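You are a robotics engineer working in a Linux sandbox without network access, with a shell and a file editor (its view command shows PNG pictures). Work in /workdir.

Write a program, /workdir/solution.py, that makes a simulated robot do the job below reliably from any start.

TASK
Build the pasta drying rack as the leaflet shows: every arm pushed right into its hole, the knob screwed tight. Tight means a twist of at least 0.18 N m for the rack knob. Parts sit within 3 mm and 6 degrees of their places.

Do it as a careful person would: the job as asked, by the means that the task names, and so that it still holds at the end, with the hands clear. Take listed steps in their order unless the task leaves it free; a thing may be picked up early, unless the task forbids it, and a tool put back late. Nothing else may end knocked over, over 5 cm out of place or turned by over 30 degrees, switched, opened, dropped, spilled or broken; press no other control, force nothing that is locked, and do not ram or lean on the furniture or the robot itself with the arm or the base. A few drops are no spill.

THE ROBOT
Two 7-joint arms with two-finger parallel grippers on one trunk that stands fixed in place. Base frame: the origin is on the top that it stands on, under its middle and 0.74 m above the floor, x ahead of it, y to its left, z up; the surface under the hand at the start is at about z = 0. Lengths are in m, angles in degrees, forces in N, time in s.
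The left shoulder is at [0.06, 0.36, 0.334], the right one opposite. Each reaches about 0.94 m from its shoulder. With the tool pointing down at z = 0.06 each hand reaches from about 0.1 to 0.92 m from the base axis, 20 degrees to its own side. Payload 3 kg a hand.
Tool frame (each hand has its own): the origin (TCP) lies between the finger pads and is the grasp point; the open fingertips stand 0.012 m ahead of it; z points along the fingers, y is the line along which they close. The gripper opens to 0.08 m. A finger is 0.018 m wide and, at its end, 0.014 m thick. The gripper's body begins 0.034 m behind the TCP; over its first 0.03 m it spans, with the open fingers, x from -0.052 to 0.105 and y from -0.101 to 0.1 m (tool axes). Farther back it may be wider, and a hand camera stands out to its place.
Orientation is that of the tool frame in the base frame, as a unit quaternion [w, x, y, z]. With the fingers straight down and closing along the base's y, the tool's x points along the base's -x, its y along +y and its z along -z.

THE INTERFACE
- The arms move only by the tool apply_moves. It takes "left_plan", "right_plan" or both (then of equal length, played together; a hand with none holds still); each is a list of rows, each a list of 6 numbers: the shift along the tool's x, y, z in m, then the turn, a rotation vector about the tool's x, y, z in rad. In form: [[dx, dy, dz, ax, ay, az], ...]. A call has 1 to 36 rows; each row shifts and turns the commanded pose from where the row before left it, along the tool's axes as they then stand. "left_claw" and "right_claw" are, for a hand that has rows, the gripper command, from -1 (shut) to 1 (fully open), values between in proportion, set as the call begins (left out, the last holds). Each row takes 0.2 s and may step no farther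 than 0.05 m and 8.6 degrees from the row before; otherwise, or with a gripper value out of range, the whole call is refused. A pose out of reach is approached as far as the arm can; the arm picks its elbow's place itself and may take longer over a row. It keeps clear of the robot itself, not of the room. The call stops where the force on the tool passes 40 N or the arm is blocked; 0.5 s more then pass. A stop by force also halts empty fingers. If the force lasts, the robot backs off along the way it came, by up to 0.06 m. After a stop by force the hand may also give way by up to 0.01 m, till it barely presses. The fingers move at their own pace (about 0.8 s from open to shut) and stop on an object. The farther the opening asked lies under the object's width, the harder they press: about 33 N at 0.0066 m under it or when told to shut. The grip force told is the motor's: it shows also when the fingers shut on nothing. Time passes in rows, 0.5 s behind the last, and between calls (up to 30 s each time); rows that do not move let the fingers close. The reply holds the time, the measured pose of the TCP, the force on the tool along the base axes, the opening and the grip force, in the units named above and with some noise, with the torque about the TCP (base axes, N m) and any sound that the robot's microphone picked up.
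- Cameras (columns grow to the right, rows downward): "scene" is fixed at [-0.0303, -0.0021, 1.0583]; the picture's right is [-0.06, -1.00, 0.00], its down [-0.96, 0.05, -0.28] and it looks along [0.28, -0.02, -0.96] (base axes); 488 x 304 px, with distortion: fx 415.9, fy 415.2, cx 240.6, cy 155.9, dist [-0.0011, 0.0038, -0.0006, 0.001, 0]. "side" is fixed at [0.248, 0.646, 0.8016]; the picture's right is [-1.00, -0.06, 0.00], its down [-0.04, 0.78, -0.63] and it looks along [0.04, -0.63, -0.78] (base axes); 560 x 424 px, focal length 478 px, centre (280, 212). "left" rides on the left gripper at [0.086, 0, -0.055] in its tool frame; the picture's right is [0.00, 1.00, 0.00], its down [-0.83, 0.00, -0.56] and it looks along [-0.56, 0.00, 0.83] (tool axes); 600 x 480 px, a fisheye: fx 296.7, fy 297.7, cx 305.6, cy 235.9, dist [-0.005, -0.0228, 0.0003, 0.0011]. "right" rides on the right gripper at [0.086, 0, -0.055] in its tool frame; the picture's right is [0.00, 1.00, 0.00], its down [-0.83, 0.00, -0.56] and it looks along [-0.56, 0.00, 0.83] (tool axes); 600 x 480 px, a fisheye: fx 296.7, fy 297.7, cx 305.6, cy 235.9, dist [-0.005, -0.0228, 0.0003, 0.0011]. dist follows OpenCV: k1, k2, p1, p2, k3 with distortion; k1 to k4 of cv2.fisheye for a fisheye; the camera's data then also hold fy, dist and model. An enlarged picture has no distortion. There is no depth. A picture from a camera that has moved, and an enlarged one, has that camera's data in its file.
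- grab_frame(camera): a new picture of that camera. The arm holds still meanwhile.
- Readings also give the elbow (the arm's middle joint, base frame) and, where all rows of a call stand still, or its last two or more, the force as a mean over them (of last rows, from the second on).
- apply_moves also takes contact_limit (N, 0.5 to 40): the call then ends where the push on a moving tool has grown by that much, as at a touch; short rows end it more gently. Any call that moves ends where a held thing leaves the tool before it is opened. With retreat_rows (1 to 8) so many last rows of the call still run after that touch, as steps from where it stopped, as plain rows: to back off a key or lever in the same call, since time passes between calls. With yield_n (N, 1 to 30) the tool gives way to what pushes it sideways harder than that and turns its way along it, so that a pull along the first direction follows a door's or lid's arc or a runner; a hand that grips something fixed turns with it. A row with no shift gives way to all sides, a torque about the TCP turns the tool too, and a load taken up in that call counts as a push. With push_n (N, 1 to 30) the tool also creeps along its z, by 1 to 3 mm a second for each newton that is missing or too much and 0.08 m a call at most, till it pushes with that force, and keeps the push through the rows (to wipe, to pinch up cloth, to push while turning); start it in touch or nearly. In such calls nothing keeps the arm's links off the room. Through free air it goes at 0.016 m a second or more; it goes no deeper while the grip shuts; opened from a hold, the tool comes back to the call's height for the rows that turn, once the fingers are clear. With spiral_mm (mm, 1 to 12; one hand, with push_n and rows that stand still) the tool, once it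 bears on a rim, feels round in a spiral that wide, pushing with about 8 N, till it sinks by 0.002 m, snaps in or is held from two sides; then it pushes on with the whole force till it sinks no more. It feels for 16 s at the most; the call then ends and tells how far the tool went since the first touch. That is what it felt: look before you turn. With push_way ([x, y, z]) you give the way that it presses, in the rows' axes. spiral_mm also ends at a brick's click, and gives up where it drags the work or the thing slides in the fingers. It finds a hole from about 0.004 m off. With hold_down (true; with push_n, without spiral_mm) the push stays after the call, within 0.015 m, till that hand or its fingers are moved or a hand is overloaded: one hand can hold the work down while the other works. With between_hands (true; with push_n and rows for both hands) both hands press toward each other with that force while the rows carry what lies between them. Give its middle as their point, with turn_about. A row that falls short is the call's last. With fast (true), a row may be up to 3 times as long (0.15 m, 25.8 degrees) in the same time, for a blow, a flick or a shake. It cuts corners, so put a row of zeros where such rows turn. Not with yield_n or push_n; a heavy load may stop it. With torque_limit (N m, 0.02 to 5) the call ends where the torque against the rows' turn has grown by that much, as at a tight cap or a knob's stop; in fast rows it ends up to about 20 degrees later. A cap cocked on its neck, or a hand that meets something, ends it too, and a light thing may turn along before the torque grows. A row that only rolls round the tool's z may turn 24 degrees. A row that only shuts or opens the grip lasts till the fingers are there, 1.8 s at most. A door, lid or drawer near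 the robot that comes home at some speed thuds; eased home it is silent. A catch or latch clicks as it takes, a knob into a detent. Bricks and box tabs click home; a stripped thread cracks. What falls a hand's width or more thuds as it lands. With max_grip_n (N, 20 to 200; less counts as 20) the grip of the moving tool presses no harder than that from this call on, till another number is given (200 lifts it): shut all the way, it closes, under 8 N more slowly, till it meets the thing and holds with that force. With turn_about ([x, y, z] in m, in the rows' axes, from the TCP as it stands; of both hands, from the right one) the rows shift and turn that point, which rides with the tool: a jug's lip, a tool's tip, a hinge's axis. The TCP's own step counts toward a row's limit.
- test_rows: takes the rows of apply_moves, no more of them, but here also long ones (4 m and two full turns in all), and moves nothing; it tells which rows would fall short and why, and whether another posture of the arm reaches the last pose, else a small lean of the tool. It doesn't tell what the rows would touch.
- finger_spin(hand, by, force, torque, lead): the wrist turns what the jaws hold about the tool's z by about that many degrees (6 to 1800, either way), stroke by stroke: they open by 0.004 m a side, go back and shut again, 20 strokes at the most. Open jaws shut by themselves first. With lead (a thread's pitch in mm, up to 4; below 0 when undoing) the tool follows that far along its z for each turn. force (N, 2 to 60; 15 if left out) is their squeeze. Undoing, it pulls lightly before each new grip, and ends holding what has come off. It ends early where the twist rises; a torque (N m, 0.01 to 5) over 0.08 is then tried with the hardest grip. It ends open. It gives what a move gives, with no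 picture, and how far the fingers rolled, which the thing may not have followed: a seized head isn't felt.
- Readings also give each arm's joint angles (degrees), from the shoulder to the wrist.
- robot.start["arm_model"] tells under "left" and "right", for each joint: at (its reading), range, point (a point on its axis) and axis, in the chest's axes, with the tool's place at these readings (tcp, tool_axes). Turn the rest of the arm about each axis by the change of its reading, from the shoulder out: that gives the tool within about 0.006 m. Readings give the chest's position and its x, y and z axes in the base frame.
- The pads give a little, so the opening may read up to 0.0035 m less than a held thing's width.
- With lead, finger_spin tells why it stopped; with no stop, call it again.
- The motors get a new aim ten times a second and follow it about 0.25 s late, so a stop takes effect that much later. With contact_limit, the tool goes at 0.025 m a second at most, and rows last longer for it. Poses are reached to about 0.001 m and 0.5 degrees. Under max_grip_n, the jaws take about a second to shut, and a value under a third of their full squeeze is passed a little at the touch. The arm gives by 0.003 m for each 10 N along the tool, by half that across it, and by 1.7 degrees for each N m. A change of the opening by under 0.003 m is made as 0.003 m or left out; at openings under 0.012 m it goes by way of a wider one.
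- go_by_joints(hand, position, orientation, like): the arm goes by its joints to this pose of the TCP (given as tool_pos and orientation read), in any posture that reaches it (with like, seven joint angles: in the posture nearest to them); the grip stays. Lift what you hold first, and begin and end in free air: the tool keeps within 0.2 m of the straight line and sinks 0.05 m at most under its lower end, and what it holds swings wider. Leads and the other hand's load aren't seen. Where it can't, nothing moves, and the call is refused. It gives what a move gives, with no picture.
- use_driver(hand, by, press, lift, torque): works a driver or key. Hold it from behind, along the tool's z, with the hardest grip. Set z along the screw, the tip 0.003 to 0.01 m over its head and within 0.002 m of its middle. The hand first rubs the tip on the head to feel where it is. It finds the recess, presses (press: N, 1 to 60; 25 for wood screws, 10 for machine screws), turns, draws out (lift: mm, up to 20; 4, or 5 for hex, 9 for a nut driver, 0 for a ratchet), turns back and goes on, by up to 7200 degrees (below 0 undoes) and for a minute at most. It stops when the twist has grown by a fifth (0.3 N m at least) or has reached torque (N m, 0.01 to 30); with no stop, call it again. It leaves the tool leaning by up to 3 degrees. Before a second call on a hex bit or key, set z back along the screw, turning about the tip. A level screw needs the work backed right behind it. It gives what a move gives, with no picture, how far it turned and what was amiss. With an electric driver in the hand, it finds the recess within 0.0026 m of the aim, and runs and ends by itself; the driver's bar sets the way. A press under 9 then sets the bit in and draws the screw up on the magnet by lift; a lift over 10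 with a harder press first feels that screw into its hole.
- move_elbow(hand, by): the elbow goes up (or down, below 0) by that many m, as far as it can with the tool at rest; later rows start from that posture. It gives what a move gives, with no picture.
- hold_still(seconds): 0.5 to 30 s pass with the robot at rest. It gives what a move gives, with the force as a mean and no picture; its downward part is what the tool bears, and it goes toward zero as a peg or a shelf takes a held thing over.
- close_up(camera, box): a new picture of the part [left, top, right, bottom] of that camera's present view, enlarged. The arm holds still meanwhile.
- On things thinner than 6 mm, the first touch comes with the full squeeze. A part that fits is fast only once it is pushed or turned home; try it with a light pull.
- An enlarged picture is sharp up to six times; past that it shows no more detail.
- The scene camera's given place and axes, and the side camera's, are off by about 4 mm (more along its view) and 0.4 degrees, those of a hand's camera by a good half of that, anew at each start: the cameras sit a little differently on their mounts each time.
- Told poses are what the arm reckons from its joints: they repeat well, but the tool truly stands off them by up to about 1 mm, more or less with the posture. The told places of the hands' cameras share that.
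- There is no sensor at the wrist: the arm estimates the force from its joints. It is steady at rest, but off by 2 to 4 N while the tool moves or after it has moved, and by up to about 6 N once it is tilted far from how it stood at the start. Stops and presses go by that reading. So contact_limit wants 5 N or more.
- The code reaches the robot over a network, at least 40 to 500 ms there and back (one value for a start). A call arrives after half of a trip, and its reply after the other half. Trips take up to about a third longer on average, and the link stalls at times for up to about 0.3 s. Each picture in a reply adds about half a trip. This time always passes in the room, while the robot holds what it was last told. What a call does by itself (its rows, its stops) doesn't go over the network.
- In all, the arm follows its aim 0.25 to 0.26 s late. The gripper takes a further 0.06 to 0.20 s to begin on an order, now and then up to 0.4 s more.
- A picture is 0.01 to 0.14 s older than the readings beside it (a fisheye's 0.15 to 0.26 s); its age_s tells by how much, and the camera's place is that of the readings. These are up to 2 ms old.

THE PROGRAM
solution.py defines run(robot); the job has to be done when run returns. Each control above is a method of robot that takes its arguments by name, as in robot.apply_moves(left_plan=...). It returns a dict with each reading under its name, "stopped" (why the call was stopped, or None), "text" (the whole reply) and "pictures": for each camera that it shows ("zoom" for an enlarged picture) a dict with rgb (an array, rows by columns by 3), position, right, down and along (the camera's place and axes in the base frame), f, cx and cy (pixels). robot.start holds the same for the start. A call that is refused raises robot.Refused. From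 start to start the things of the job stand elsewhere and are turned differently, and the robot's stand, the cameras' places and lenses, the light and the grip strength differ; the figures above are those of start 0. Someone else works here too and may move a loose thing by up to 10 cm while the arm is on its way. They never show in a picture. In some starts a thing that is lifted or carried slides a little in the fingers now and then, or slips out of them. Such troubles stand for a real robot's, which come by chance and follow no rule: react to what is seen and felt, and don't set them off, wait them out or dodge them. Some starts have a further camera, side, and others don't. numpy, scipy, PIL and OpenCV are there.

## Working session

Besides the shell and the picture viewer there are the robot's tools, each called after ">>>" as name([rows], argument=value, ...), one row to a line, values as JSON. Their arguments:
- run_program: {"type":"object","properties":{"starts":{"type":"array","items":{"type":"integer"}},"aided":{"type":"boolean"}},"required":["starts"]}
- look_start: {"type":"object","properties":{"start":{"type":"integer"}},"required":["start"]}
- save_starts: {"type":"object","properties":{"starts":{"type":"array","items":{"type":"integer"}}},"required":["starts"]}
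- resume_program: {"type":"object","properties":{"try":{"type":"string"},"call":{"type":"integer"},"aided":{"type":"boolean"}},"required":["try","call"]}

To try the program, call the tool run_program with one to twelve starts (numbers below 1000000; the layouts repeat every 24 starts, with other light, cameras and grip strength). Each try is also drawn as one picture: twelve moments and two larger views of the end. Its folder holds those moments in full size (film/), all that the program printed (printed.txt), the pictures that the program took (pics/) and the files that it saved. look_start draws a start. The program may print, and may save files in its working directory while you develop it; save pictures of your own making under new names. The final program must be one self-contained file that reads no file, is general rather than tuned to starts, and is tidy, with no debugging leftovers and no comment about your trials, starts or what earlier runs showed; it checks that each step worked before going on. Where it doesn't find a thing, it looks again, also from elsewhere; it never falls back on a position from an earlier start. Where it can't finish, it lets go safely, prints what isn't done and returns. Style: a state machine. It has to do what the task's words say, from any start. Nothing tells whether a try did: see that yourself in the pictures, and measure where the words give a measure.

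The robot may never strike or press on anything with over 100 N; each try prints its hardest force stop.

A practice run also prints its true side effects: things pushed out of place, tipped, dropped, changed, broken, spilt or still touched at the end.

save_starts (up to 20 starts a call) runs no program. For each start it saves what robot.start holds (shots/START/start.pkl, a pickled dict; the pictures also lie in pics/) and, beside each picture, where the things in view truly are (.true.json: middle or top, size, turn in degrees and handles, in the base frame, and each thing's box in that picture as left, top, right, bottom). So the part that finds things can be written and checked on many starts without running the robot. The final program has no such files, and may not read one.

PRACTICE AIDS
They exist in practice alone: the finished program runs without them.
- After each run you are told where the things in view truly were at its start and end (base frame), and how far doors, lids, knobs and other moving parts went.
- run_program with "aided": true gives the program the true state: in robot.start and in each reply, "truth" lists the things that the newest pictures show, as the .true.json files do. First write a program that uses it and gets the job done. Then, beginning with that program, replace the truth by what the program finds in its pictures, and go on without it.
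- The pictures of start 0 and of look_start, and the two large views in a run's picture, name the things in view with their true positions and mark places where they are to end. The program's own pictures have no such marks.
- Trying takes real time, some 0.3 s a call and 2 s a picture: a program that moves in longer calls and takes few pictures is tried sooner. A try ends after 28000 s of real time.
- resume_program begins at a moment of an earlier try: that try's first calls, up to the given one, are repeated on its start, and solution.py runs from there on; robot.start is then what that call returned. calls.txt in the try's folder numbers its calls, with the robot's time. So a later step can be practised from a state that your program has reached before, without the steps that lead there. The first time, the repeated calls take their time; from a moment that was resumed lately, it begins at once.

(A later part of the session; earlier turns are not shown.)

```bash
cd /workdir && ls && ls src dev && wc -l src/*.py && cat src/90_job.py
```

```text
__pycache__
dev
pics
py
runs
shots
solution.py
src
start0
dev:
an.py
build.sh
dims.py
drop.py
ed.py
fitvis.py
flip.py
flip2.py
free.py
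g3.py
g4.py
gaps.py
grips.py
hook.py
layout.py
lib0.py
lint.py
m0.png
m1.png
map.py
mod.py
mont.py
off.py
plays.py
resume.sh
sb.sh
show.py
sim.py
svy.py
t_cal.py
t_cap.py
t_firm.py
t_gbj.py
t_park.py
t_roll.py
t_scale.py
t_spi.py
t_survey.py
t_trk.py
tile.py
truth.py
v.png
v1.png
v2.png
v4.png
v5.png
vis.py

src:
00_head.py
05_const.py
10_geom.py
20_arm.py
30_space.py
40_camera.py
42_shape.py
44_fit.py
46_kit.py
48_find.py
50_body.py
52_plan.py
54_bench.py
60_worker.py
65_gauge.py
70_choose.py
90_job.py
    11 src/00_head.py
    16 src/05_const.py
   103 src/10_geom.py
   127 src/20_arm.py
   135 src/30_space.py
   109 src/40_camera.py
   124 src/42_shape.py
   134 src/44_fit.py
   125 src/46_kit.py
   181 src/48_find.py
   114 src/50_body.py
   236 src/52_plan.py
    64 src/54_bench.py
   213 src/60_worker.py
   136 src/65_gauge.py
   180 src/70_choose.py
   367 src/90_job.py
  2375 total
# ---------------------------------------------------------------- the job

# Where a hole is tried for, upward and sideways from where it is seen.
TRIAL_OFFSETS = 0.0025 * np.array([(0, 0, 0), (0, 0, 0), (1, 0, 0), (-1, 0, 0), (0, 1, 0), (0, -1, 0)])


class State(Enum):
    SURVEY = auto()
    FIND_STAND = auto()
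    CALIBRATE = auto()
    SEARCH = auto()
    MOVE_STAND = auto()
    CHOOSE = auto()
    PICK = auto()
    SET_DOWN = auto()
    THREAD = auto()
    INSERT = auto()
    PUSH = auto()
    SCREW = auto()
    TIGHTEN = auto()
    INSPECT = auto()
    RECOVER = auto()
    FINISH = auto()
    END = auto()


class Job:
    """The state machine: each state is the method of its name, which returns the next state."""

    def __init__(self, robot):
        self.body, self.state = Body(robot), State.SURVEY
        self.bench = self.worker = self.gauge = self.chooser = self.errand = self.trouble = self.clue = None
        self.calibrated = self.sited = False
        self.inspected = True
        self.setbacks, self.choices = Counter(), Counter()  # by the number of parts that the rack then lacked
        self.pushes = Counter()  # by hole
        self.fallen = Counter()  # the kinds of part that may lie anyhow, and how often they have been missed

    def run(self):
        while self.state is not State.END:
            try:
                self.state = getattr(self, self.state.name.lower())()
            except (Setback, self.body.robot.Refused) as trouble:
                self.trouble, self.state = trouble, State.RECOVER

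    def survey(self):
        """Lifts both hands over the table and sees where its edges, the walls and the leaflet are."""
        body = self.body
        for hand, side in zip(HANDS, (1, -1)):
            here = body.pose(hand)
            body.glide(hand, here.shifted(max(0, SAFE_HEIGHT - here.p[2]) * UP))
            body.glide(hand, pointing_down((0.38, 0.36 * side, 0.42), 0), settle=2)
        pictures = [body.look(hand) for hand in HANDS]
        self.bench = Bench(Room(pictures))
        for picture in pictures:
            self.bench.note_ground(picture)
        self.worker = Worker(body, self.bench)
        self.gauge, self.chooser = Gauge(self.worker), Chooser(self.worker)
        return State.FIND_STAND

    def find_stand(self):
        """Seeks the stand's base with the cameras as they are, and then from over one place after another."""
        worker, rack = self.worker, self.bench.rack
        rack.pose, self.calibrated, self.sited = None, False, False
        overheads = (worker.hand for spot in self.bench.lookouts() if worker.hover(spot))
        for camera in chain(HANDS, ["scene"], overheads):
            rack.pose = self.gauge.spot_stand(camera)
            if rack.pose:
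                return State.CHOOSE
        raise StandLost("the stand is not to be seen")

    def calibrate(self):
        """Looks at the stand from three sides with each hand, to correct its camera and see how the post is turned."""
        worker, rack, fits = self.worker, self.bench.rack, []
        for hand in HANDS:
            toward = bearing(rack.pose.p - self.body.arms[hand].shoulder)
            nearer = np.outer((0, -0.06, -0.12, -0.2), heading(toward))
            for turn in np.radians([-60, 0, 60]):
                views = stand_views(rack, toward + turn + np.radians([0, -20, 20, -40, 40]), nearer)
                worker.travel(worker.plan(hand, views, self.bench.solids()))
                fits.append(self.gauge.fit_stand(ROUND_STAND, (0.007, 0.007, 0.005, 0.005, 0.005, 0)))
            self.body.correction[hand] *= mount_error(fits[-3:])
        self.gauge.stand_bearing(fits)
        self.gauge.stand()
        self.calibrated = True
        return State.CHOOSE

    def search(self):
        """Looks over the table, from the clue outward, till no part is missing."""
        bench, clue = self.bench, self.clue
        spots, self.clue = bench.lookouts(), None
        if clue is None:
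            clue = bench.rack.pose.p
        else:
            bench.doubt(clue)
            self.look_over(flat(clue))
        spot = clue
        while spots and bench.missing():
            distances = [np.linalg.norm(other - clue) + np.linalg.norm(other - spot) / 2 for other in spots]
            spot = spots.pop(np.argmin(distances))
            self.look_over(spot)
        if bench.missing():
            self.fallen.update(bench.missing())
            raise Setback(f"no {bench.missing()[0].name} is to be found")
        return State.CHOOSE

    def look_over(self, spot):
        """Notes the parts and the bare ground round a spot."""
        worker, bench = self.worker, self.bench
        if worker.hover(spot):
            picture = worker.look(spot + ring(0.2, 0, 16)[0])
            picture.blockers += POLE + bench.rack.solids()
            bench.note_ground(picture)
            for part in find_parts(picture, bench.room, USUAL_RESTS):
                if part.kind not in self.fallen:
                    bench.note(part)
            for kind in self.fallen.keys() & bench.missing():
                least = max(0.78 - 0.08 * self.fallen[kind], 0.55)
                confirmed = [self.gauge.close_look(part, least) for part in find_fallen(picture, bench, kind)[:4]]
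                for part in sorted(filter(None, confirmed), key=lambda part: -part.quality):
                    if kind in bench.missing():
                        bench.note(part)

    def move_stand(self):
        """Lifts the stand by its post to a place near by, if the hands couldn't reach round it where it is."""
        worker, rack = self.worker, self.bench.rack
        site = self.chooser.better_site()
        if reach := site and worker.plan_either(carryings(rack, site), self.bench.solids(bare=True)):
            worker.travel(reach, POST.opening)
            worker.take(Part(POST, self.gauge.stand()), reach.way)
            here, hold = worker.tool, reach.way.grip.inverse()
            self.body.glide(worker.hand, here.shifted(0.012 * UP), pace=0.004)
            self.body.glide(worker.hand, (site * hold).shifted(0.012 * UP), pace=0.008)
            self.body.glide(worker.hand, site * hold, pace=0.002, settle=2)
            worker.release()
            rack.pose = Pose(flat(worker.tool.p), site.R)
            worker.exits = [worker.tool.shifted(0.1 * UP)]
            worker.leave()
            self.gauge.stand()
        self.sited = True
        return State.CHOOSE

    def choose(self):
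        """Sees to what is not known or not right yet, and then picks the next step of the leaflet."""
        bench, rack = self.bench, self.bench.rack
        self.choices[len(rack.needs())] += 1
        for wanted, state in ((self.choices[len(rack.needs())] > 6 * PATIENCE, State.FINISH),
                              (rack.pose is None, State.FIND_STAND),
                              (self.worker.held, State.SET_DOWN),
                              (not self.calibrated, State.CALIBRATE),
                              (not self.inspected, State.INSPECT),
                              (any(self.pushes[hole] < 3 for hole in rack.proud), State.PUSH),
                              (self.clue is not None or bench.missing(), State.SEARCH),
                              (not self.sited, State.MOVE_STAND),
                              (not rack.needs(), State.FINISH if rack.tight else State.TIGHTEN)):
            if wanted:
                return state
        self.errand = self.chooser.next_errand()
        if not self.errand:
            nearest = bench.loose(ARM if rack.open_holes() else STACK[rack.height])[0]
            bench.parts.remove(nearest)
            self.sited = False
            raise Setback(f"the next {nearest.kind.name} can't be reached", nearest.pose.p)
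        return State.PICK

    def pick(self):
        """Looks at the part once more from close by, takes it and lifts it."""
        worker, part, way = self.worker, self.errand.part, self.errand.reach.way
        kind, expected = part.kind, way.goal * way.grip
        worker.travel(self.errand.reach, kind.opening)
        pose = self.gauge.lying(kind, expected)
        if not pose:
            self.bench.parts.remove(part)
            raise Setback(f"the {kind.name} is not where it was", expected.p)
        part.pose = pose
        distance, angle = expected.gap(pose)
        if distance > 0.012 or angle > 0.2:
            return State.CHOOSE
        self.bench.parts.remove(part)
        worker.take(part, way)
        worker.leave(pace=0.015)
        self.gauge.grip()
        return self.errand.then

    def set_down(self):
        """Puts the held part on a bare spot, as nearly upright as its grip allows, and sees how it comes to rest."""
        worker, kind = self.worker, self.worker.held.kind
        reach = self.chooser.setting_down(worker.hand, worker.held)
        worker.travel(reach)
        goal = reach.way.goal
        worker.exits = reach.way.poses()
        worker.move(goal.shifted(0.018 * UP))
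        worker.feel(goal.shifted(-0.012 * UP))
        left = worker.tool * worker.held.pose
        worker.release()
        worker.leave()
        if pose := self.gauge.lying(kind, left.squared(left.z, UP)):
            self.bench.note(Part(kind, pose, 0.0, handy=True))
        else:
            self.clue = left.p
        return State.CHOOSE

    def over_post(self):
        """Brings the held part just over the stud, and returns its way down."""
        worker = self.worker
        worker.travel(self.chooser.threading(worker.hand, worker.held.pose))
        self.gauge.stand()
        way = min(threadings(self.bench.rack, self.gauge.grip()), key=lambda way: worker.tool.gap(way.goal)[1])
        worker.exits = way.poses()[::-1]
        worker.aim(worker.exits[0])
        return way

    def thread(self):
        """Lowers a hub or a spacer onto the post, lets it slide to its seat and sees that it is there."""
        worker, rack = self.worker, self.bench.rack
        kind, way = worker.held.kind, self.over_post()
        if not worker.work_in(way.goal):
            raise StandLost(f"the {kind.name} doesn't go onto the post")
        worker.release()
        worker.leave()
        if not self.gauge.on_post(rack.seat(rack.height)):
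            raise Mishap(f"the {kind.name} is not on its seat", rack.pose.p)
        rack.height += 1
        return State.CHOOSE

    def insert(self):
        """Brings the held arm before its hole, pushes it in till the rack pushes back, and sees that it stays."""
        worker, gauge, rack, hole = self.worker, self.gauge, self.bench.rack, self.errand.hole
        reach = self.chooser.insertion(worker.hand, hole, [(worker.held.pose, 0)])
        worker.travel(reach)
        view, above, before = reach.way.leads
        hub = gauge.hub(hole[0])
        seat = rack.arm(hole).shifted((hub.p - rack.arm(hole).p)[2] * UP)
        worker.move((seat * worker.held.pose.inverse()).shifted(above), settle=1)
        for aside in TRIAL_OFFSETS @ seat.R.T:
            goal = seat.shifted(aside) * gauge.grip().inverse()
            worker.exits = [goal.shifted(before), goal.shifted(above)]
            worker.aim(goal.shifted(before))
            if self.enter(hole, hub, aside):
                break
            worker.move(goal.shifted(before), pace=0.002)
        else:
            raise Setback("the arm doesn't find its hole")
        worker.press(goal, -seat.z)
        worker.release()
        worker.exits = [goal.shifted(0.04 * UP), goal.shifted(view)]
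        worker.leave()
        gauge.hub(hole[0])
        if not gauge.arm(hole):
            raise Mishap("the arm is not in its hole", seat.p)
        return State.CHOOSE

    def enter(self, hole, hub, aside):
        """Puts the held arm's tip into the hole, and tells whether it went in rather than pushed the rack away."""
        worker, rack, level = self.worker, self.bench.rack, hole[0]
        inward, free = -rack.arm(hole).z, worker.force
        hub = self.gauge.peep(level, hub)
        way = rack.arm(hole, hub)((HOLE_DEPTH - ARM.half) * UP) - (worker.tool * worker.held.pose)(-ARM.half * UP)
        worker.wriggle(way - (way @ inward) * inward + aside, (way @ inward + 0.006) * inward)
        return (free - worker.force) @ inward < 3.5 and (self.gauge.peep(level, hub).p - hub.p) @ inward < 0.0025

    def push(self):
        """Pushes an arm that stands proud of its seat home, with shut fingers on its end."""
        worker, rack = self.worker, self.bench.rack
        hole = min(rack.proud, key=self.pushes.__getitem__)
        self.pushes[hole] += 1
        self.look_at_arms([hole])
        if home := rack.proud.get(hole):
            reach = worker.plan_either(pushings(home), self.bench.solids(leave_out=hole))
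            worker.travel(reach, 0.0)
            worker.exits = reach.way.poses()[::-1]
            worker.move(worker.exits[0])
            worker.press(reach.way.goal, -home.z)
            worker.move(worker.exits[0], pace=0.002)
            self.look_at_arms([hole])
        return State.CHOOSE

    def screw(self):
        """Sets the knob on the stud and gives it its first turns."""
        worker = self.worker
        way = self.over_post()
        worker.feel(way.goal, 6)
        if abs((worker.tool * worker.held.pose).p[2] - KNOB.half - STUD_TOP) > 0.004:
            raise Setback("the knob doesn't meet the stud")
        worker.spin(720)
        self.bench.rack.height += 1
        return State.TIGHTEN

    def tighten(self):
        """Turns the knob till it is down on the hub and has stood the full twist twice."""
        worker, rack, level = self.worker, self.bench.rack, len(STACK) - 1
        reach = worker.plan_either(round_grasps(Part(KNOB, rack.seat(level)), [0]), self.bench.solids(leave_out=level))
        worker.travel(reach, KNOB.opening)
        self.gauge.hub(level - 1)
        worker.exits, stops = reach.way.poses(), 0
        for _ in range(8):
            knob = self.gauge.knob()
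            if knob is None:
                rack.height -= 1
                raise Mishap("the knob is not on the stud", rack.pose.p)
            if stops >= 2 and knob.p[2] < rack.seat(level).p[2] + 0.002:
                rack.tight, self.inspected = True, False
                return State.CHOOSE
            worker.aim(Pose(knob.p + KNOB.grip_height * UP, axes(-UP, worker.tool.x)))
            stops = stops + 1 if worker.spin(1800) else 0
        raise Setback("the knob doesn't get tight")

    def inspect(self):
        """Looks at the rack from all round, and notes what is truly on it."""
        worker, gauge, rack = self.worker, self.gauge, self.bench.rack
        if rack.height < len(STACK) - 1 and not rack.open_holes():
            worker.travel(worker.plan_either(stand_views(rack, np.arange(8) * np.pi / 4), self.bench.solids()))
            gauge.stand()
            if gauge.on_post(rack.seat(rack.height)):
                rack.height += 1
            elif perched := gauge.on_post(rack.pose * Pose((POST_TOP + STACK[rack.height].half) * UP)):
                self.bench.note(Part(STACK[rack.height], perched, handy=True))
        for number in range(4):
            self.look_at_arms([hole for hole in rack.holes(rack.height) if hole[1] == number])
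        self.inspected = True
        return State.CHOOSE

    def look_at_arms(self, holes):
        """Sees from above how the arms sit in these holes; one that doesn't show is sought from either side."""
        worker, gauge, rack = self.worker, self.gauge, self.bench.rack
        for aside in (0, 0.6, -0.6):
            if holes:
                worker.travel(worker.plan_either(arm_views(rack, holes, aside), self.bench.solids()), 0.08)
                gauge.hub(rack.holes(rack.height)[-1][0])
                holes = [hole for hole in holes if not gauge.arm(hole) and hole in rack.filled]
        rack.filled -= set(holes)

    def recover(self):
        """Gets the hand clear after a setback and decides how to go on."""
        if not self.worker:
            return State.FINISH
        worker, rack, trouble = self.worker, self.bench.rack, self.trouble
        stage = len(rack.needs())
        self.setbacks[stage] += 1
        if self.setbacks[stage] > PATIENCE:
            return State.FINISH
        worker.shun()
        worker.leave()
        if getattr(trouble, "clue", None) is not None:
            self.clue = trouble.clue
        if isinstance(trouble, Mishap) and self.errand:
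            self.fallen |= Counter([] if worker.held else [self.errand.part.kind])
            self.inspected &= bool(rack.pose) and np.linalg.norm(flat(worker.tool.p - rack.pose.p)) > 0.3
        if isinstance(trouble, StandLost):
            return State.FIND_STAND
        return self.errand.then if worker.held and self.setbacks[stage] % 2 else State.CHOOSE

    def finish(self):
        """Puts down what is still held, takes the hands clear and tells what isn't done."""
        if self.worker:
            with suppress(Setback, self.body.robot.Refused):
                if self.worker.held:
                    self.set_down()
            with suppress(Setback, self.body.robot.Refused):
                self.worker.stand_back()
        faults = self.bench.rack.faults() if self.bench else ["nothing is built"]
        print(f"Not done: {'; '.join(faults)} ({self.trouble})." if faults else "The rack is built.")
        return State.END


def run(robot):
    Job(robot).run()
```

```bash
cd /workdir && cat src/60_worker.py src/65_gauge.py
```

```text
# ---------------------------------------------------------------- moving

PARKED = np.radians([-22, -72, 0, 144, 0, 110, -22])
HEADROOM = Obstacles(planes=[(UP, 0.05)])


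class Worker:
    """Moves one hand at a time among the things on the bench."""

    def __init__(self, body, bench):
        self.body, self.bench = body, bench
        self.rng = np.random.default_rng(0)
        self.hand = HANDS[0]
        self.held = None  # the part in that hand, with its pose in the tool frame
        self.exits = []  # the poses that lead from a tight place back to free air
        self.reach, self.snags = None, []  # the last reach, and those that ended in a setback

    @property
    def tool(self):
        return self.body.pose(self.hand)

    @property
    def force(self):
        return self.body.force(self.hand)

    def other_arm(self, hand, parked):
        other = other_hand(hand)
        posture = PARKED if parked else self.body.joints(other)
        centres, radii = self.body.arms[other].spheres(posture, finger_spheres(0.08))
        return Obstacles(rods=[(c, c, r) for c, r in zip(centres[0], radii)])

    def plan(self, hand, ways, solids):
        """The best of the ways for a hand; those that have failed before count as hard."""
        posture = self.body.joints(hand) if hand == self.hand else PARKED
        snags = [snag.way.goal for snag in self.snags if snag.hand == hand]
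        costs = [way.cost + 0.6 * sum(np.dot(way.goal.gap(snag), (100, 3)) < 1 for snag in snags) for way in ways]
        space = Space(self.body.arms[hand], solids, self.other_arm(hand, True))
        return ways and plan(hand, space, ways, costs, self.rng, posture)

    def plan_either(self, ways, solids):
        """Plans for the hand that is at work, and for the other as well if that one is free to rest and has it hard."""
        reach = self.plan(self.hand, ways, solids)
        if self.held or (reach and reach.score > 0.5):
            return reach
        return best([reach, self.plan(other_hand(self.hand), ways, solids)])

    def shun(self):
        self.snags += filter(None, [self.reach])
        self.reach = None

    def travel(self, reach, opening=None):
        """Takes the hand to the beginning of its way, with the other arm parked."""
        if not reach:
            raise Setback("out of reach")
        self.leave()
        self.reach = reach
        self.park(other_hand(reach.hand))
        self.hand = reach.hand
        beginning = (reach.way.poses() + [reach.way.goal])[0]
        self._route(self.hand, reach.posture, beginning)
        self.move(beginning, settle=2, opening=opening)

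    def hover(self, spot):
        """Takes a camera over a spot of the table, and tells whether that could be done."""
        bench = self.bench
        standing = sum((arm.foot for arm in self.body.arms.values()), POLE + bench.rack.solids())
        near_table = bench.room.holds(spot + ring(0.08, 0, 8)[0]).any()
        reach = near_table and self.plan_either(overlooks(spot, standing, self.rng), bench.solids())
        if reach:
            self.travel(reach)
        return bool(reach)

    def leave(self, **options):
        """Goes back to free air."""
        exits, self.exits = self.exits, []
        for pose in exits:
            self.body.glide(self.hand, pose, settle=2 * (pose is exits[-1]), **options)
        self.check()

    def park(self, hand):
        if np.abs(self.body.joints(hand) - PARKED).max() > 0.2:
            self._route(hand, PARKED, self.body.arms[hand].forward(PARKED))

    def stand_back(self):
        self.leave()
        self.park(other_hand(self.hand))
        self.park(self.hand)

    def _route(self, hand, goal, pose):
        arm, here = self.body.arms[hand], self.body.joints(hand)
        riding = finger_spheres(self.body.opening(hand))
        if self.held and hand == self.hand:
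            riding = np.vstack([riding, self.held.spheres()])
        space = Space(arm, self.bench.solids() + HEADROOM, self.other_arm(hand, False), riding)
        route = next(filter(None, (space.route(here, goal, self.rng, gap) for gap in (0.02, 0.01, LEAST_GAP))), None)
        if route is None:
            raise Setback("no free path")
        for corner in route:
            count = int(np.abs((corner - here) / [1, 1, 1, 1, 1.5, 1.5, 2.6]).max()) + 1
            for q in np.linspace(here, corner, count + 1)[1:]:
                self._swing(hand, here, q, pose if np.allclose(q, goal) else arm.forward(q))
                here = q

    def _swing(self, hand, start, end, pose, halvings=2):
        """Goes by the joints; what the robot refuses is tried in halves, and at last in a straight line."""
        try:
            self.check(self.body.swing(hand, end, pose))
        except self.body.robot.Refused:
            if not halvings:
                return self.check(self.body.glide(hand, pose))
            middle = (start + end) / 2
            self._swing(hand, start, middle, self.body.arms[hand].forward(middle), halvings - 1)
            self._swing(hand, middle, end, pose, halvings - 1)

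    def check(self, stopped=None):
        """Raises if the held part is gone or the move was stopped."""
        if self.held and not self.grips(self.held):
            name, self.held = self.held.kind.name, None
            raise Mishap(f"the {name} slipped out", self.tool.p)
        if stopped:
            raise Mishap(stopped)

    def grips(self, held):
        """Whether the fingers stand as far apart as this part is wide between them."""
        width = 2 * (held.kind.half if abs(held.pose.z[1]) > 0.7 else held.kind.radius)
        return -0.0055 < self.body.opening(self.hand) - width < 0.003

    def move(self, pose, **options):
        """Goes straight through free air."""
        for _ in range(2):
            self.check(self.body.glide(self.hand, pose, **options))
            distance, angle = self.tool.gap(pose)
            if distance < 0.003 and angle < 0.04:
                return
        raise Setback("the arm fell short")

    def aim(self, pose):
        """Goes to a pose as exactly as the arm can."""
        self.move(pose, settle=1)
        if self.tool.gap(pose)[0] > 0.0005:
            self.move(pose, settle=1)

    def feel(self, pose, limit=7):
        """Goes slowly toward a pose till it touches something, and tells how much of the way is left."""
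        way = unit(pose.p - self.tool.p)
        self.body.glide(self.hand, pose, pace=0.003, contact_limit=limit)
        self.check()
        return float((pose.p - self.tool.p) @ way)

    def grope(self, way):
        """Presses lightly along the way and circles ever wider; tells whether the held part dropped in."""
        start, across = self.tool.p, axes(way, self.tool.y)
        self.body.nudge(self.hand, [0.0025 * way])
        for radius in (0.001, 0.0015, 0.002, 0.0025):
            circle = ring(radius, 0, 12)[0] @ across.T
            self.check(self.body.nudge(self.hand, [*circle, circle[0], np.zeros(3)]))
            if (self.tool.p - start) @ way > 0.0015:
                return True
        self.body.nudge(self.hand, [-0.0025 * way])
        return False

    def work_in(self, goal):
        """Feels its way to a pose, past the rims that the held part catches on; tells whether it got there."""
        way = unit(goal.p - self.tool.p)
        for _ in range(4):
            if self.feel(goal) < 0.0025:
                return True
            if not self.grope(way):
                return False
            goal = self.tool.shifted(((goal.p - self.tool.p) @ way) * way)
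        return False

    def wriggle(self, aside, ahead):
        """Steps aside and goes ahead in a narrow helix, so that a tip that grazes a rim slips past it."""
        circles = np.tile(ring(0.0006, 0, 7)[0], (2, 1)) @ axes(ahead, self.tool.y).T
        helix = circles + np.linspace(0, 1, len(circles))[:, None] * ahead
        self.check(self.body.nudge(self.hand, aside + np.array([np.zeros(3), *helix, ahead, ahead])))

    def press(self, goal, way):
        """Goes slowly to a pose, and on along the way in tiny steps till something pushes back."""
        free = self.force
        self.move(goal.shifted(-0.0005 * way), pace=0.003, settle=2)
        for _ in range(5):
            if (free - self.force) @ way > 3.5:
                break
            self.check(self.body.nudge(self.hand, [0.0007 * way] * 2))

    def take(self, part, way):
        """Goes down round a part with the grip of this way, and shuts the fingers on it."""
        kind, goal = part.kind, part.pose * way.grip.inverse()
        self.exits = [goal.shifted(way.leads[0])]
        self.move(goal.shifted(-0.035 * goal.z))
        if all(self.feel(goal) > 0.0035 for _ in range(2)):
            raise Setback(f"the hand met something at the {kind.name}", part.pose.p)
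        self.body.jaws(self.hand, 0.0)
        held = Part(kind, self.tool.inverse() * part.pose)
        if not self.grips(held):
            self.body.jaws(self.hand, kind.opening)
            raise Setback(f"the fingers missed the {kind.name}", part.pose.p)
        self.held = held

    def release(self):
        self.body.jaws(self.hand, self.held.kind.opening)
        self.held = None

    def spin(self, degrees):
        """Screws the knob on by so much, ending with open fingers; tells whether it stood the full twist."""
        stopped = self.body.spin(self.hand, degrees)
        self.held, self.exits = None, [self.tool.shifted(0.07 * UP)]
        return "torque asked for" in (stopped or "")

    def look(self, points=None):
        return self.body.look(self.hand, points)
# ---------------------------------------------------------------- measuring


class Gauge:
    """Measures things with the camera of the hand that is at work, and keeps what is known of the rack up to date."""

    def __init__(self, worker):
        self.worker, self.rack = worker, worker.bench.rack

    def hiding(self, leave_out=None, bare=False):
        """The rack and the held part, as they may block the view."""
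        solids, held = self.rack.solids(bare, leave_out), self.worker.held
        return solids + Part(held.kind, self.worker.tool * held.pose).solids() if held else solids

    def fit(self, part, spread, others, shape=None):
        """Fits a part that is about where it is thought to be; the spread is along its own axes."""
        picture = self.worker.look(part.extent(0.004 + 2 * max(spread[:3])))
        return Fit([picture], shape or part.kind.shape, part.pose, spread, part.pose.R, others).search()

    def lying(self, kind, pose):
        """Where a loose part truly is, if it lies at about this pose."""
        spread = (0.004, 0.003, 0.004, 0.02, 0.03, 0) if kind is ARM else (0.003, 0.003, 0.004, 0.1, 0.1, 0)
        fit = self.fit(Part(kind, pose), spread, self.hiding(), kind.rough)
        return fit.pose if fit.quality > 0.45 else None

    def close_look(self, part, least):
        """The part as an enlarged picture shows it, with its ends told apart, if it fits at least so well."""
        kind, picture = part.kind, self.worker.look(part.extent(0.012))
        swing = 0.003 / max(kind.radius, kind.half)
        fits = [Fit([picture], kind.rough, pose, (0.003, 0.003, 0.004, swing, swing, 0), pose.R, self.hiding()).search()
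                for pose in (part.pose, part.pose.turned(np.pi * part.pose.x))]
        # From below a part shows only some of the edges that it shows from above, so that view has to fit far better.
        fit = max(fits, key=lambda fit: fit.quality * (0.76 if fit.pose.z[2] < -0.8 else 1))
        sound = fit.quality > least + (1 - fit.seen) / 4 and kind_by_colour(picture, kind, fit.pose) is kind
        return Part(kind, fit.pose, fit.quality) if sound else None

    def grip(self):
        """Sees how the held part sits in the fingers, which leave it free only to slide and to swivel between them."""
        held, tool = self.worker.held, self.worker.tool
        kind, part = held.kind, Part(held.kind, tool * held.pose)
        picture, fits = self.worker.look(part.extent(0.008)), []
        swivel_shows = kind is not ARM or picture.shows(part.pose([-ARM.half * UP]))[0]
        for slide, swivel in ((0.002, 0.05 * swivel_shows), (0.008, 0.2)):
            spread = (slide, 0.0006, slide, 0.01, swivel, 0.01)
            fits.append(Fit([picture], kind.rough, part.pose, spread, tool.R).search())
            if fits[-1].quality > 0.6:
                break
        fit = max(fits, key=lambda fit: fit.quality)
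        if fit.quality < 0.42:
            raise Setback(f"the {kind.name} can't be made out in the fingers")
        if kind in HUBS and part.tilt < UPRIGHT:
            pose = spun(fit.pose, best_spin([fit], kind.shape))
            fit = Fit([picture], kind.shape, pose, (0.0005, 0.0005, 0.0005, 0.01, 0.01, 0.04), pose.R).refine()
        held.pose = tool.inverse() * fit.pose
        return held.pose

    def spot_stand(self, camera):
        """Where the stand is, roughly, if this camera shows it."""
        body = self.worker.body
        for _, guess in Overhead(body.look(camera), self.worker.bench.room, 0.003).guesses(ROUND_STAND, [Pose()], 2):
            picture, built = body.look(camera, Rack(guess).extent()), Rack(guess, self.rack.height)
            spread = (0.006, 0.006, 0.004, 0.003, 0.003, 0)
            fit = Fit([picture], ROUND_STAND, guess, spread, others=built.solids(bare=True)).search()
            if fit.quality > 0.5:
                return Pose(flat(fit.pose.p), rot(self.rack.bearing * UP))
        return None

    def fit_stand(self, shape, spread):
        """Fits the stand to a picture of the whole of it and one of its stud."""
        rack, look = self.rack, self.worker.look
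        pictures = [look(rack.extent()), look(ball(rack.pose((POST_TOP - 0.008) * UP), 0.028))]
        fit = Fit(pictures, shape, rack.pose, spread, others=self.hiding(bare=True)).search()
        if fit.quality < 0.5:
            raise StandLost("the stand is not where it was")
        return fit

    def stand(self):
        """Sees where the stand is, to a fraction of a millimetre."""
        pose = self.fit_stand(STAND, (0.003, 0.003, 0.0005, 0.001, 0.001, 0)).pose
        self.rack.pose = Pose(pose.p, axes(UP, pose.x)).shifted(POST_TOP * flat(pose.z))
        return self.rack.pose

    def stand_bearing(self, fits):
        """Finds how the stand is turned, by its post while that shows and else by its top hub."""
        rack, shape = self.rack, STAND
        if RED in STACK[:rack.height]:
            level, shape = STACK.index(RED), RED.shape
            spread, others = (0.001, 0.001, 0.001, 0.02, 0.02, 0), self.hiding(level)
            fits = [Fit(fit.pictures, RED.rough, Rack(fit.pose).seat(level), spread, others=others).search()
                    for fit in fits]
        rack.bearing += wrap(square_bearing(fits, shape) - rack.bearing, np.pi / 2)
        rack.pose = spun(rack.pose, rack.bearing)

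    def on_post(self, pose):
        """Where the next part of the stack is, if it is on the post at about this pose."""
        kind = STACK[self.rack.height]
        fit = self.fit(Part(kind, pose), (0.001, 0.001, 0.002, 0.02, 0.02, 0), self.hiding(), kind.rough)
        return fit.pose if fit.quality > 0.5 and abs(fit.pose.p[2] - pose.p[2]) < 0.003 else None

    def hub(self, level):
        """Sees where a hub on the post is, and with it the rack, which a push may have shifted."""
        seat = self.rack.seat(level)
        fit = self.fit(Part(STACK[level], seat), (0.002, 0.002, 0.0007, 0.02, 0.02, 0.04), self.hiding(level))
        if fit.quality < 0.45:
            raise StandLost("the rack is not where it was")
        self.rack.pose = self.rack.pose.shifted(flat(fit.pose.p - seat.p))
        return fit.pose

    def peep(self, level, hub):
        """Sees a hub through the gap between the fingers; where too little of it shows, it is taken to have stayed."""
        fit = self.fit(Part(STACK[level], hub), (0.003, 0.003, 0.0004, 0.003, 0.003, 0.03), self.hiding(level))
        return fit.pose if fit.quality > 0.5 and fit.seen > 0.12 else hub

    def arm(self, hole):
        """Tells whether a hole has an arm in it; if so, notes that, and whether it stands proud of its seat."""
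        rack, seat = self.rack, self.rack.arm(hole)
        picture = self.worker.look(Part(ARM, seat).extent(0.02))
        rack.proud.pop(hole, None)
        tip = (seat * Pose(-ARM.half * UP)).turned(-DROOP * seat.y)
        for out in (0.001, 0.009):
            fit = Fit([picture], ARM_FROM_TIP, tip.shifted(out * tip.z), (0.001, 0.001, 0.004, 0.04, 0.025, 0),
                      tip.R, self.hiding(hole)).search()
            if fit.quality > 0.5 and fit.seen > 0.5:
                play = out + fit.offset()[2]
                rack.filled.add(hole)
                if play > MOST_PLAY:
                    rack.proud[hole] = fit.pose * Pose((ARM.half - play) * UP)
                return True
        return False

    def knob(self):
        """Where the knob is on the stud, if it is there."""
        level = STACK.index(KNOB)
        guess = self.rack.seat(level).shifted(0.003 * UP)
        fit = self.fit(Part(KNOB, guess), (0.0007, 0.0007, 0.004, 0.02, 0.02, 0), self.hiding(level))
        return fit.pose if fit.quality > 0.45 else None
```

```bash
cd /workdir && cat src/70_choose.py src/05_const.py src/00_head.py
```

```text
# ---------------------------------------------------------------- choosing what to do

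LEANS = np.radians([0, -20, 20, -35, -50, -60])


class Errand:
    """A part to take by this reach, the state that puts it away, and the hole that it is for, if any."""

    def __init__(self, part, reach, then, score, hole=None):
        self.part, self.reach, self.then, self.score, self.hole = part, reach, then, score, hole


def worth(option):
    return option.score if option else -2.0


def easiest(planner):
    """The score of the hand that has it easier, or of the first that has it easy."""
    left = worth(planner(HANDS[0]))
    return left if left > 0.3 else max(left, worth(planner(HANDS[1])))


def scattered(spots, merit, spacing, count):
    """The best of the spots that lie so far apart."""
    chosen = []
    for spot in spots[np.argsort(-merit)]:
        if len(chosen) < count and all(np.linalg.norm(spot - other) > spacing for other in chosen):
            chosen.append(spot)
    return chosen


class Chooser:
    """Works out which hand does what, and what has to be moved first so that every step can be reached."""

    def __init__(self, worker):
        self.worker, self.bench = worker, worker.bench

    def insertion(self, hand, hole, grips=ARM_GRIPS, rack=None):
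        rack = rack or self.bench.rack
        return self.worker.plan(hand, insertions(rack, hole, grips), self.bench.solids(rack, hole[0]))

    def threading(self, hand, grip, rack=None):
        rack = rack or self.bench.rack
        return self.worker.plan(hand, threadings(rack, grip), self.bench.solids(rack, bare=True))

    def hardest_hole(self, pose, holes, floor=-np.inf):
        """How easy the hardest hole would be to fill with the stand at this pose; below the floor, any will do."""
        score, shoulders = np.inf, [self.worker.body.arms[hand].shoulder for hand in HANDS]
        outward = {hole: Rack(pose).arm(hole).p for hole in holes}
        for hole in sorted(outward, key=lambda hole: np.linalg.norm(outward[hole] - shoulders, axis=1).min()):
            rack = Rack(pose, hole[0] + 1, set(Rack(pose).holes(hole[0] + 1)) - {hole})
            score = min(score, easiest(lambda hand: self.insertion(hand, hole, rack=rack)))
            if score < floor:
                break
        return score

    def better_site(self):
        """A pose near by for the stand, if there is too little room round it, or a part is trapped under it."""
        bench, here, holes = self.bench, self.bench.rack.pose, set(self.bench.rack.holes()) - self.bench.rack.filled
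        score, site = self.hardest_hole(here, holes), None
        fixed = sum((arm.foot for arm in self.worker.body.arms.values()), bench.room.solids)
        spots = bench.free_spots(BASE_RADIUS + 0.006, bench.rack.solids())
        paths, span = np.linspace(here.p, spots, 8)[1:], RACK_RADIUS if bench.rack.filled else BASE_RADIUS
        clear = np.minimum(bench.clutter().distance(paths + BASE_HEIGHT * UP) - BASE_RADIUS,
                           fixed.distance(paths + 0.2 * UP) - span)
        away = np.linalg.norm(spots - here.p, axis=1)
        spots = spots[(clear.min(0) > 0.002) & (away > 0.02) & (away < 0.35)]
        for part in bench.parts:
            if np.linalg.norm(part.pose.p - here.p) < RACK_RADIUS + 0.04 and not self.shifting(part):
                score, spots = -1.5, spots[np.linalg.norm(spots - part.pose.p, axis=1) > RACK_RADIUS + 0.05]
        merit = 3 * np.minimum(fixed.distance(spots + 0.3 * UP), 0.26) - np.linalg.norm(spots - here.p, axis=1)
        for spot in scattered(spots, merit, 0.03, 12):
            if score > 0:
                break
            there = self.hardest_hole(Pose(spot, here.R), holes, score + 0.15)
            if there > score + 0.15:
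                score, site = there, Pose(spot, here.R)
        return site

    def stacking(self, part, rack):
        """The errand that puts a part on the post of this rack."""
        errands, leans = [], LEANS[:1 if part.kind is KNOB else 3]
        for hand in HANDS:
            take = self.worker.plan(hand, round_grasps(part, leans), self.bench.solids(rack, part))
            put = take and self.threading(hand, take.way.grip, rack)
            if put:
                then = State.SCREW if part.kind is KNOB else State.THREAD
                errands.append(Errand(part, take, then, take.score + min(put.score - 0.5, 0)))
        return best(errands)

    def next_errand(self):
        """The next step of the leaflet, or a part that has to be moved first."""
        rack = self.bench.rack
        if errand := self.clearing():
            return errand
        if rack.open_holes():
            return self.arming()
        part = self.bench.loose(STACK[rack.height])[0]
        return (part.tilt <= UPRIGHT and self.stacking(part, rack)) or self.shifting(part)

    def clearing(self):
        """The errand, if any, that moves a part that has fallen over or could hardly be taken when its turn comes."""
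        rack = self.bench.rack
        for level in range(rack.height, len(STACK)):
            kind = STACK[level]
            part = self.bench.loose(kind)[STACK[rack.height:level].count(kind)]
            if part.tilt > UPRIGHT:
                later = -np.inf
            else:
                later = 1 if part.handy else worth(self.stacking(part, rack.before(level)))
            if later < 0.25 and (now := self.shifting(part)) and now.score > later + 0.3:
                return now
            part.handy = later > -1
        return None

    def shifting(self, part):
        """The errand that takes a part, by whatever grip will do, to where it can be taken properly."""
        if part.kind is ARM:
            ways = arm_grasps(part, AWKWARD_ARM_GRIPS)
        else:
            ways = fallen_grasps(part) if part.tilt > UPRIGHT else round_grasps(part, LEANS, (0, 0.008))
        take = self.worker.plan_either(ways, self.bench.solids(leave_out=part))
        return take and Errand(part, take, State.SET_DOWN, take.score)

    def setting_down(self, hand, held):
        """The reach that puts a held part on a bare spot where it is easily taken, even beside the finished rack."""
        bench, rack, kind = self.bench, self.bench.rack.before(len(STACK) - 1), held.kind
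        spots = bench.free_spots(max(kind.radius, kind.half) + 0.014)
        solids = sum((arm.foot for arm in self.worker.body.arms.values()), bench.solids(rack))
        span = np.linalg.norm(spots - flat(self.worker.body.arms[hand].shoulder), axis=1)
        merit = 3 * np.minimum(solids.distance(spots + 0.17 * UP), 0.14) - np.abs(span - 0.45) / 3
        reach = None
        for spot in spots[np.argsort(-merit)[:40:5]]:
            reach = best([reach, self.worker.plan(hand, settings(held, spot), bench.solids(rack))])
            if worth(reach) > 0.2:
                break
        return reach

    def taking(self, hand, part, grips=ARM_GRIPS, rack=None):
        return self.worker.plan(hand, arm_grasps(part, grips), self.bench.solids(rack, part))

    def access(self, part, rack):
        """How easily a loose arm could be taken beside this rack."""
        return easiest(lambda hand: self.taking(hand, part, rack=rack))

    def arming(self):
        """The errand that gets an arm toward an open hole; those that the rack would come to overhang go first."""
        rack, arms = self.bench.rack, self.bench.loose(ARM)
        puts = {(hand, hole): self.insertion(hand, hole) for hand in HANDS for hole in rack.open_holes()}
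        if not any(puts.values()):
            return None
        for part in arms:
            part.handy = part.handy or self.access(part, rack.before(len(STACK) - 1)) > 0.1
        urgent = [part for part in arms if not part.handy]
        for parts, spared in ((urgent, urgent), (arms, [])):
            if errand := self.fitting(parts, puts, spared) or next(filter(None, map(self.shifting, parts)), None):
                return errand
        return None

    def fitting(self, parts, puts, spared):
        """The errand that puts one of these arms, rather an early one, into a hole that keeps the spared in reach."""
        rack, found = self.bench.rack, None
        fuller = {hole: Rack(rack.pose, rack.height, rack.filled | {hole}) for hole in rack.open_holes()}
        blocks = {hole: {part for part in spared if self.access(part, fuller[hole]) < -0.3} for hole in fuller}
        for rank, part in enumerate(parts):
            holes = [hole for hole in blocks if blocks[hole] <= {part}]
            for hand in HANDS if holes else ():
                other = other_hand(hand)
                hole = max(holes, key=lambda hole: min(worth(puts[hand, hole]), 0.4) - worth(puts[other, hole]) / 3)
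                put = puts[hand, hole]
                take = put and self.taking(hand, part, [(put.way.grip, 0)])
                if put and worth(take) < 0.2:
                    take = self.taking(hand, part)
                    put = take and self.insertion(hand, hole, [(take.way.grip, 0)])
                if take and put:
                    score = min(take.score, put.score) + (take.score + put.score) / 4 - 0.1 * rank
                    found = best([found, Errand(part, take, State.INSERT, score, hole)])
            if worth(found) > 0.35 - 0.1 * rank:
                break
        return found
# Sizes of the kit's parts, in m.
BASE_RADIUS, BASE_HEIGHT, SEAT_HEIGHT = 0.0849, 0.021, 0.15
POST_SIDE, POST_BEVEL, POST_TOP, STUD_TOP, STUD_PITCH = 0.01, 0.0004, 0.2692, 0.281, 0.00125
HUB_RADIUS, HUB_HEIGHT, HUB_SQUARE, HOLE_RIM, HOLE_DEPTH = 0.029, 0.026, 0.0106, 0.0069, 0.018
SPACER_RADIUS, SPACER_HEIGHT, SPACER_BORE = 0.015, 0.022, 0.0075
DOWEL_RADIUS, DOWEL_LENGTH, DROOP = 0.006, 0.15, np.radians(2)
KNOB_RADIUS, KNOB_HEIGHT = 0.017, 0.034
LEAFLET_SIZE, LEAFLET_LEAN = np.array([0, 0.423, 0.306]), np.radians(61)

SAFE_HEIGHT = 0.36  # of the tool, over all that stands on the table
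LEAST_GAP = 0.004  # between the robot and what it passes
UPRIGHT = 0.6  # the greatest tilt, in rad, of a part that still stands on its foot
TOPPLE = 0.4  # the greatest angle, in rad, through which a part may be left to settle when it is put down
MOST_PLAY = 0.003  # by which an arm may stand out of its seat
KNOB_TORQUE = 0.27  # N m: tight with a margin
PATIENCE = 8  # setbacks at one step before the job is given up
"""Builds the pasta drying rack."""

from collections import Counter
from contextlib import suppress
from enum import Enum, auto
from functools import cached_property
from itertools import chain, product

import cv2
import numpy as np
from scipy.spatial.transform import Rotation
```

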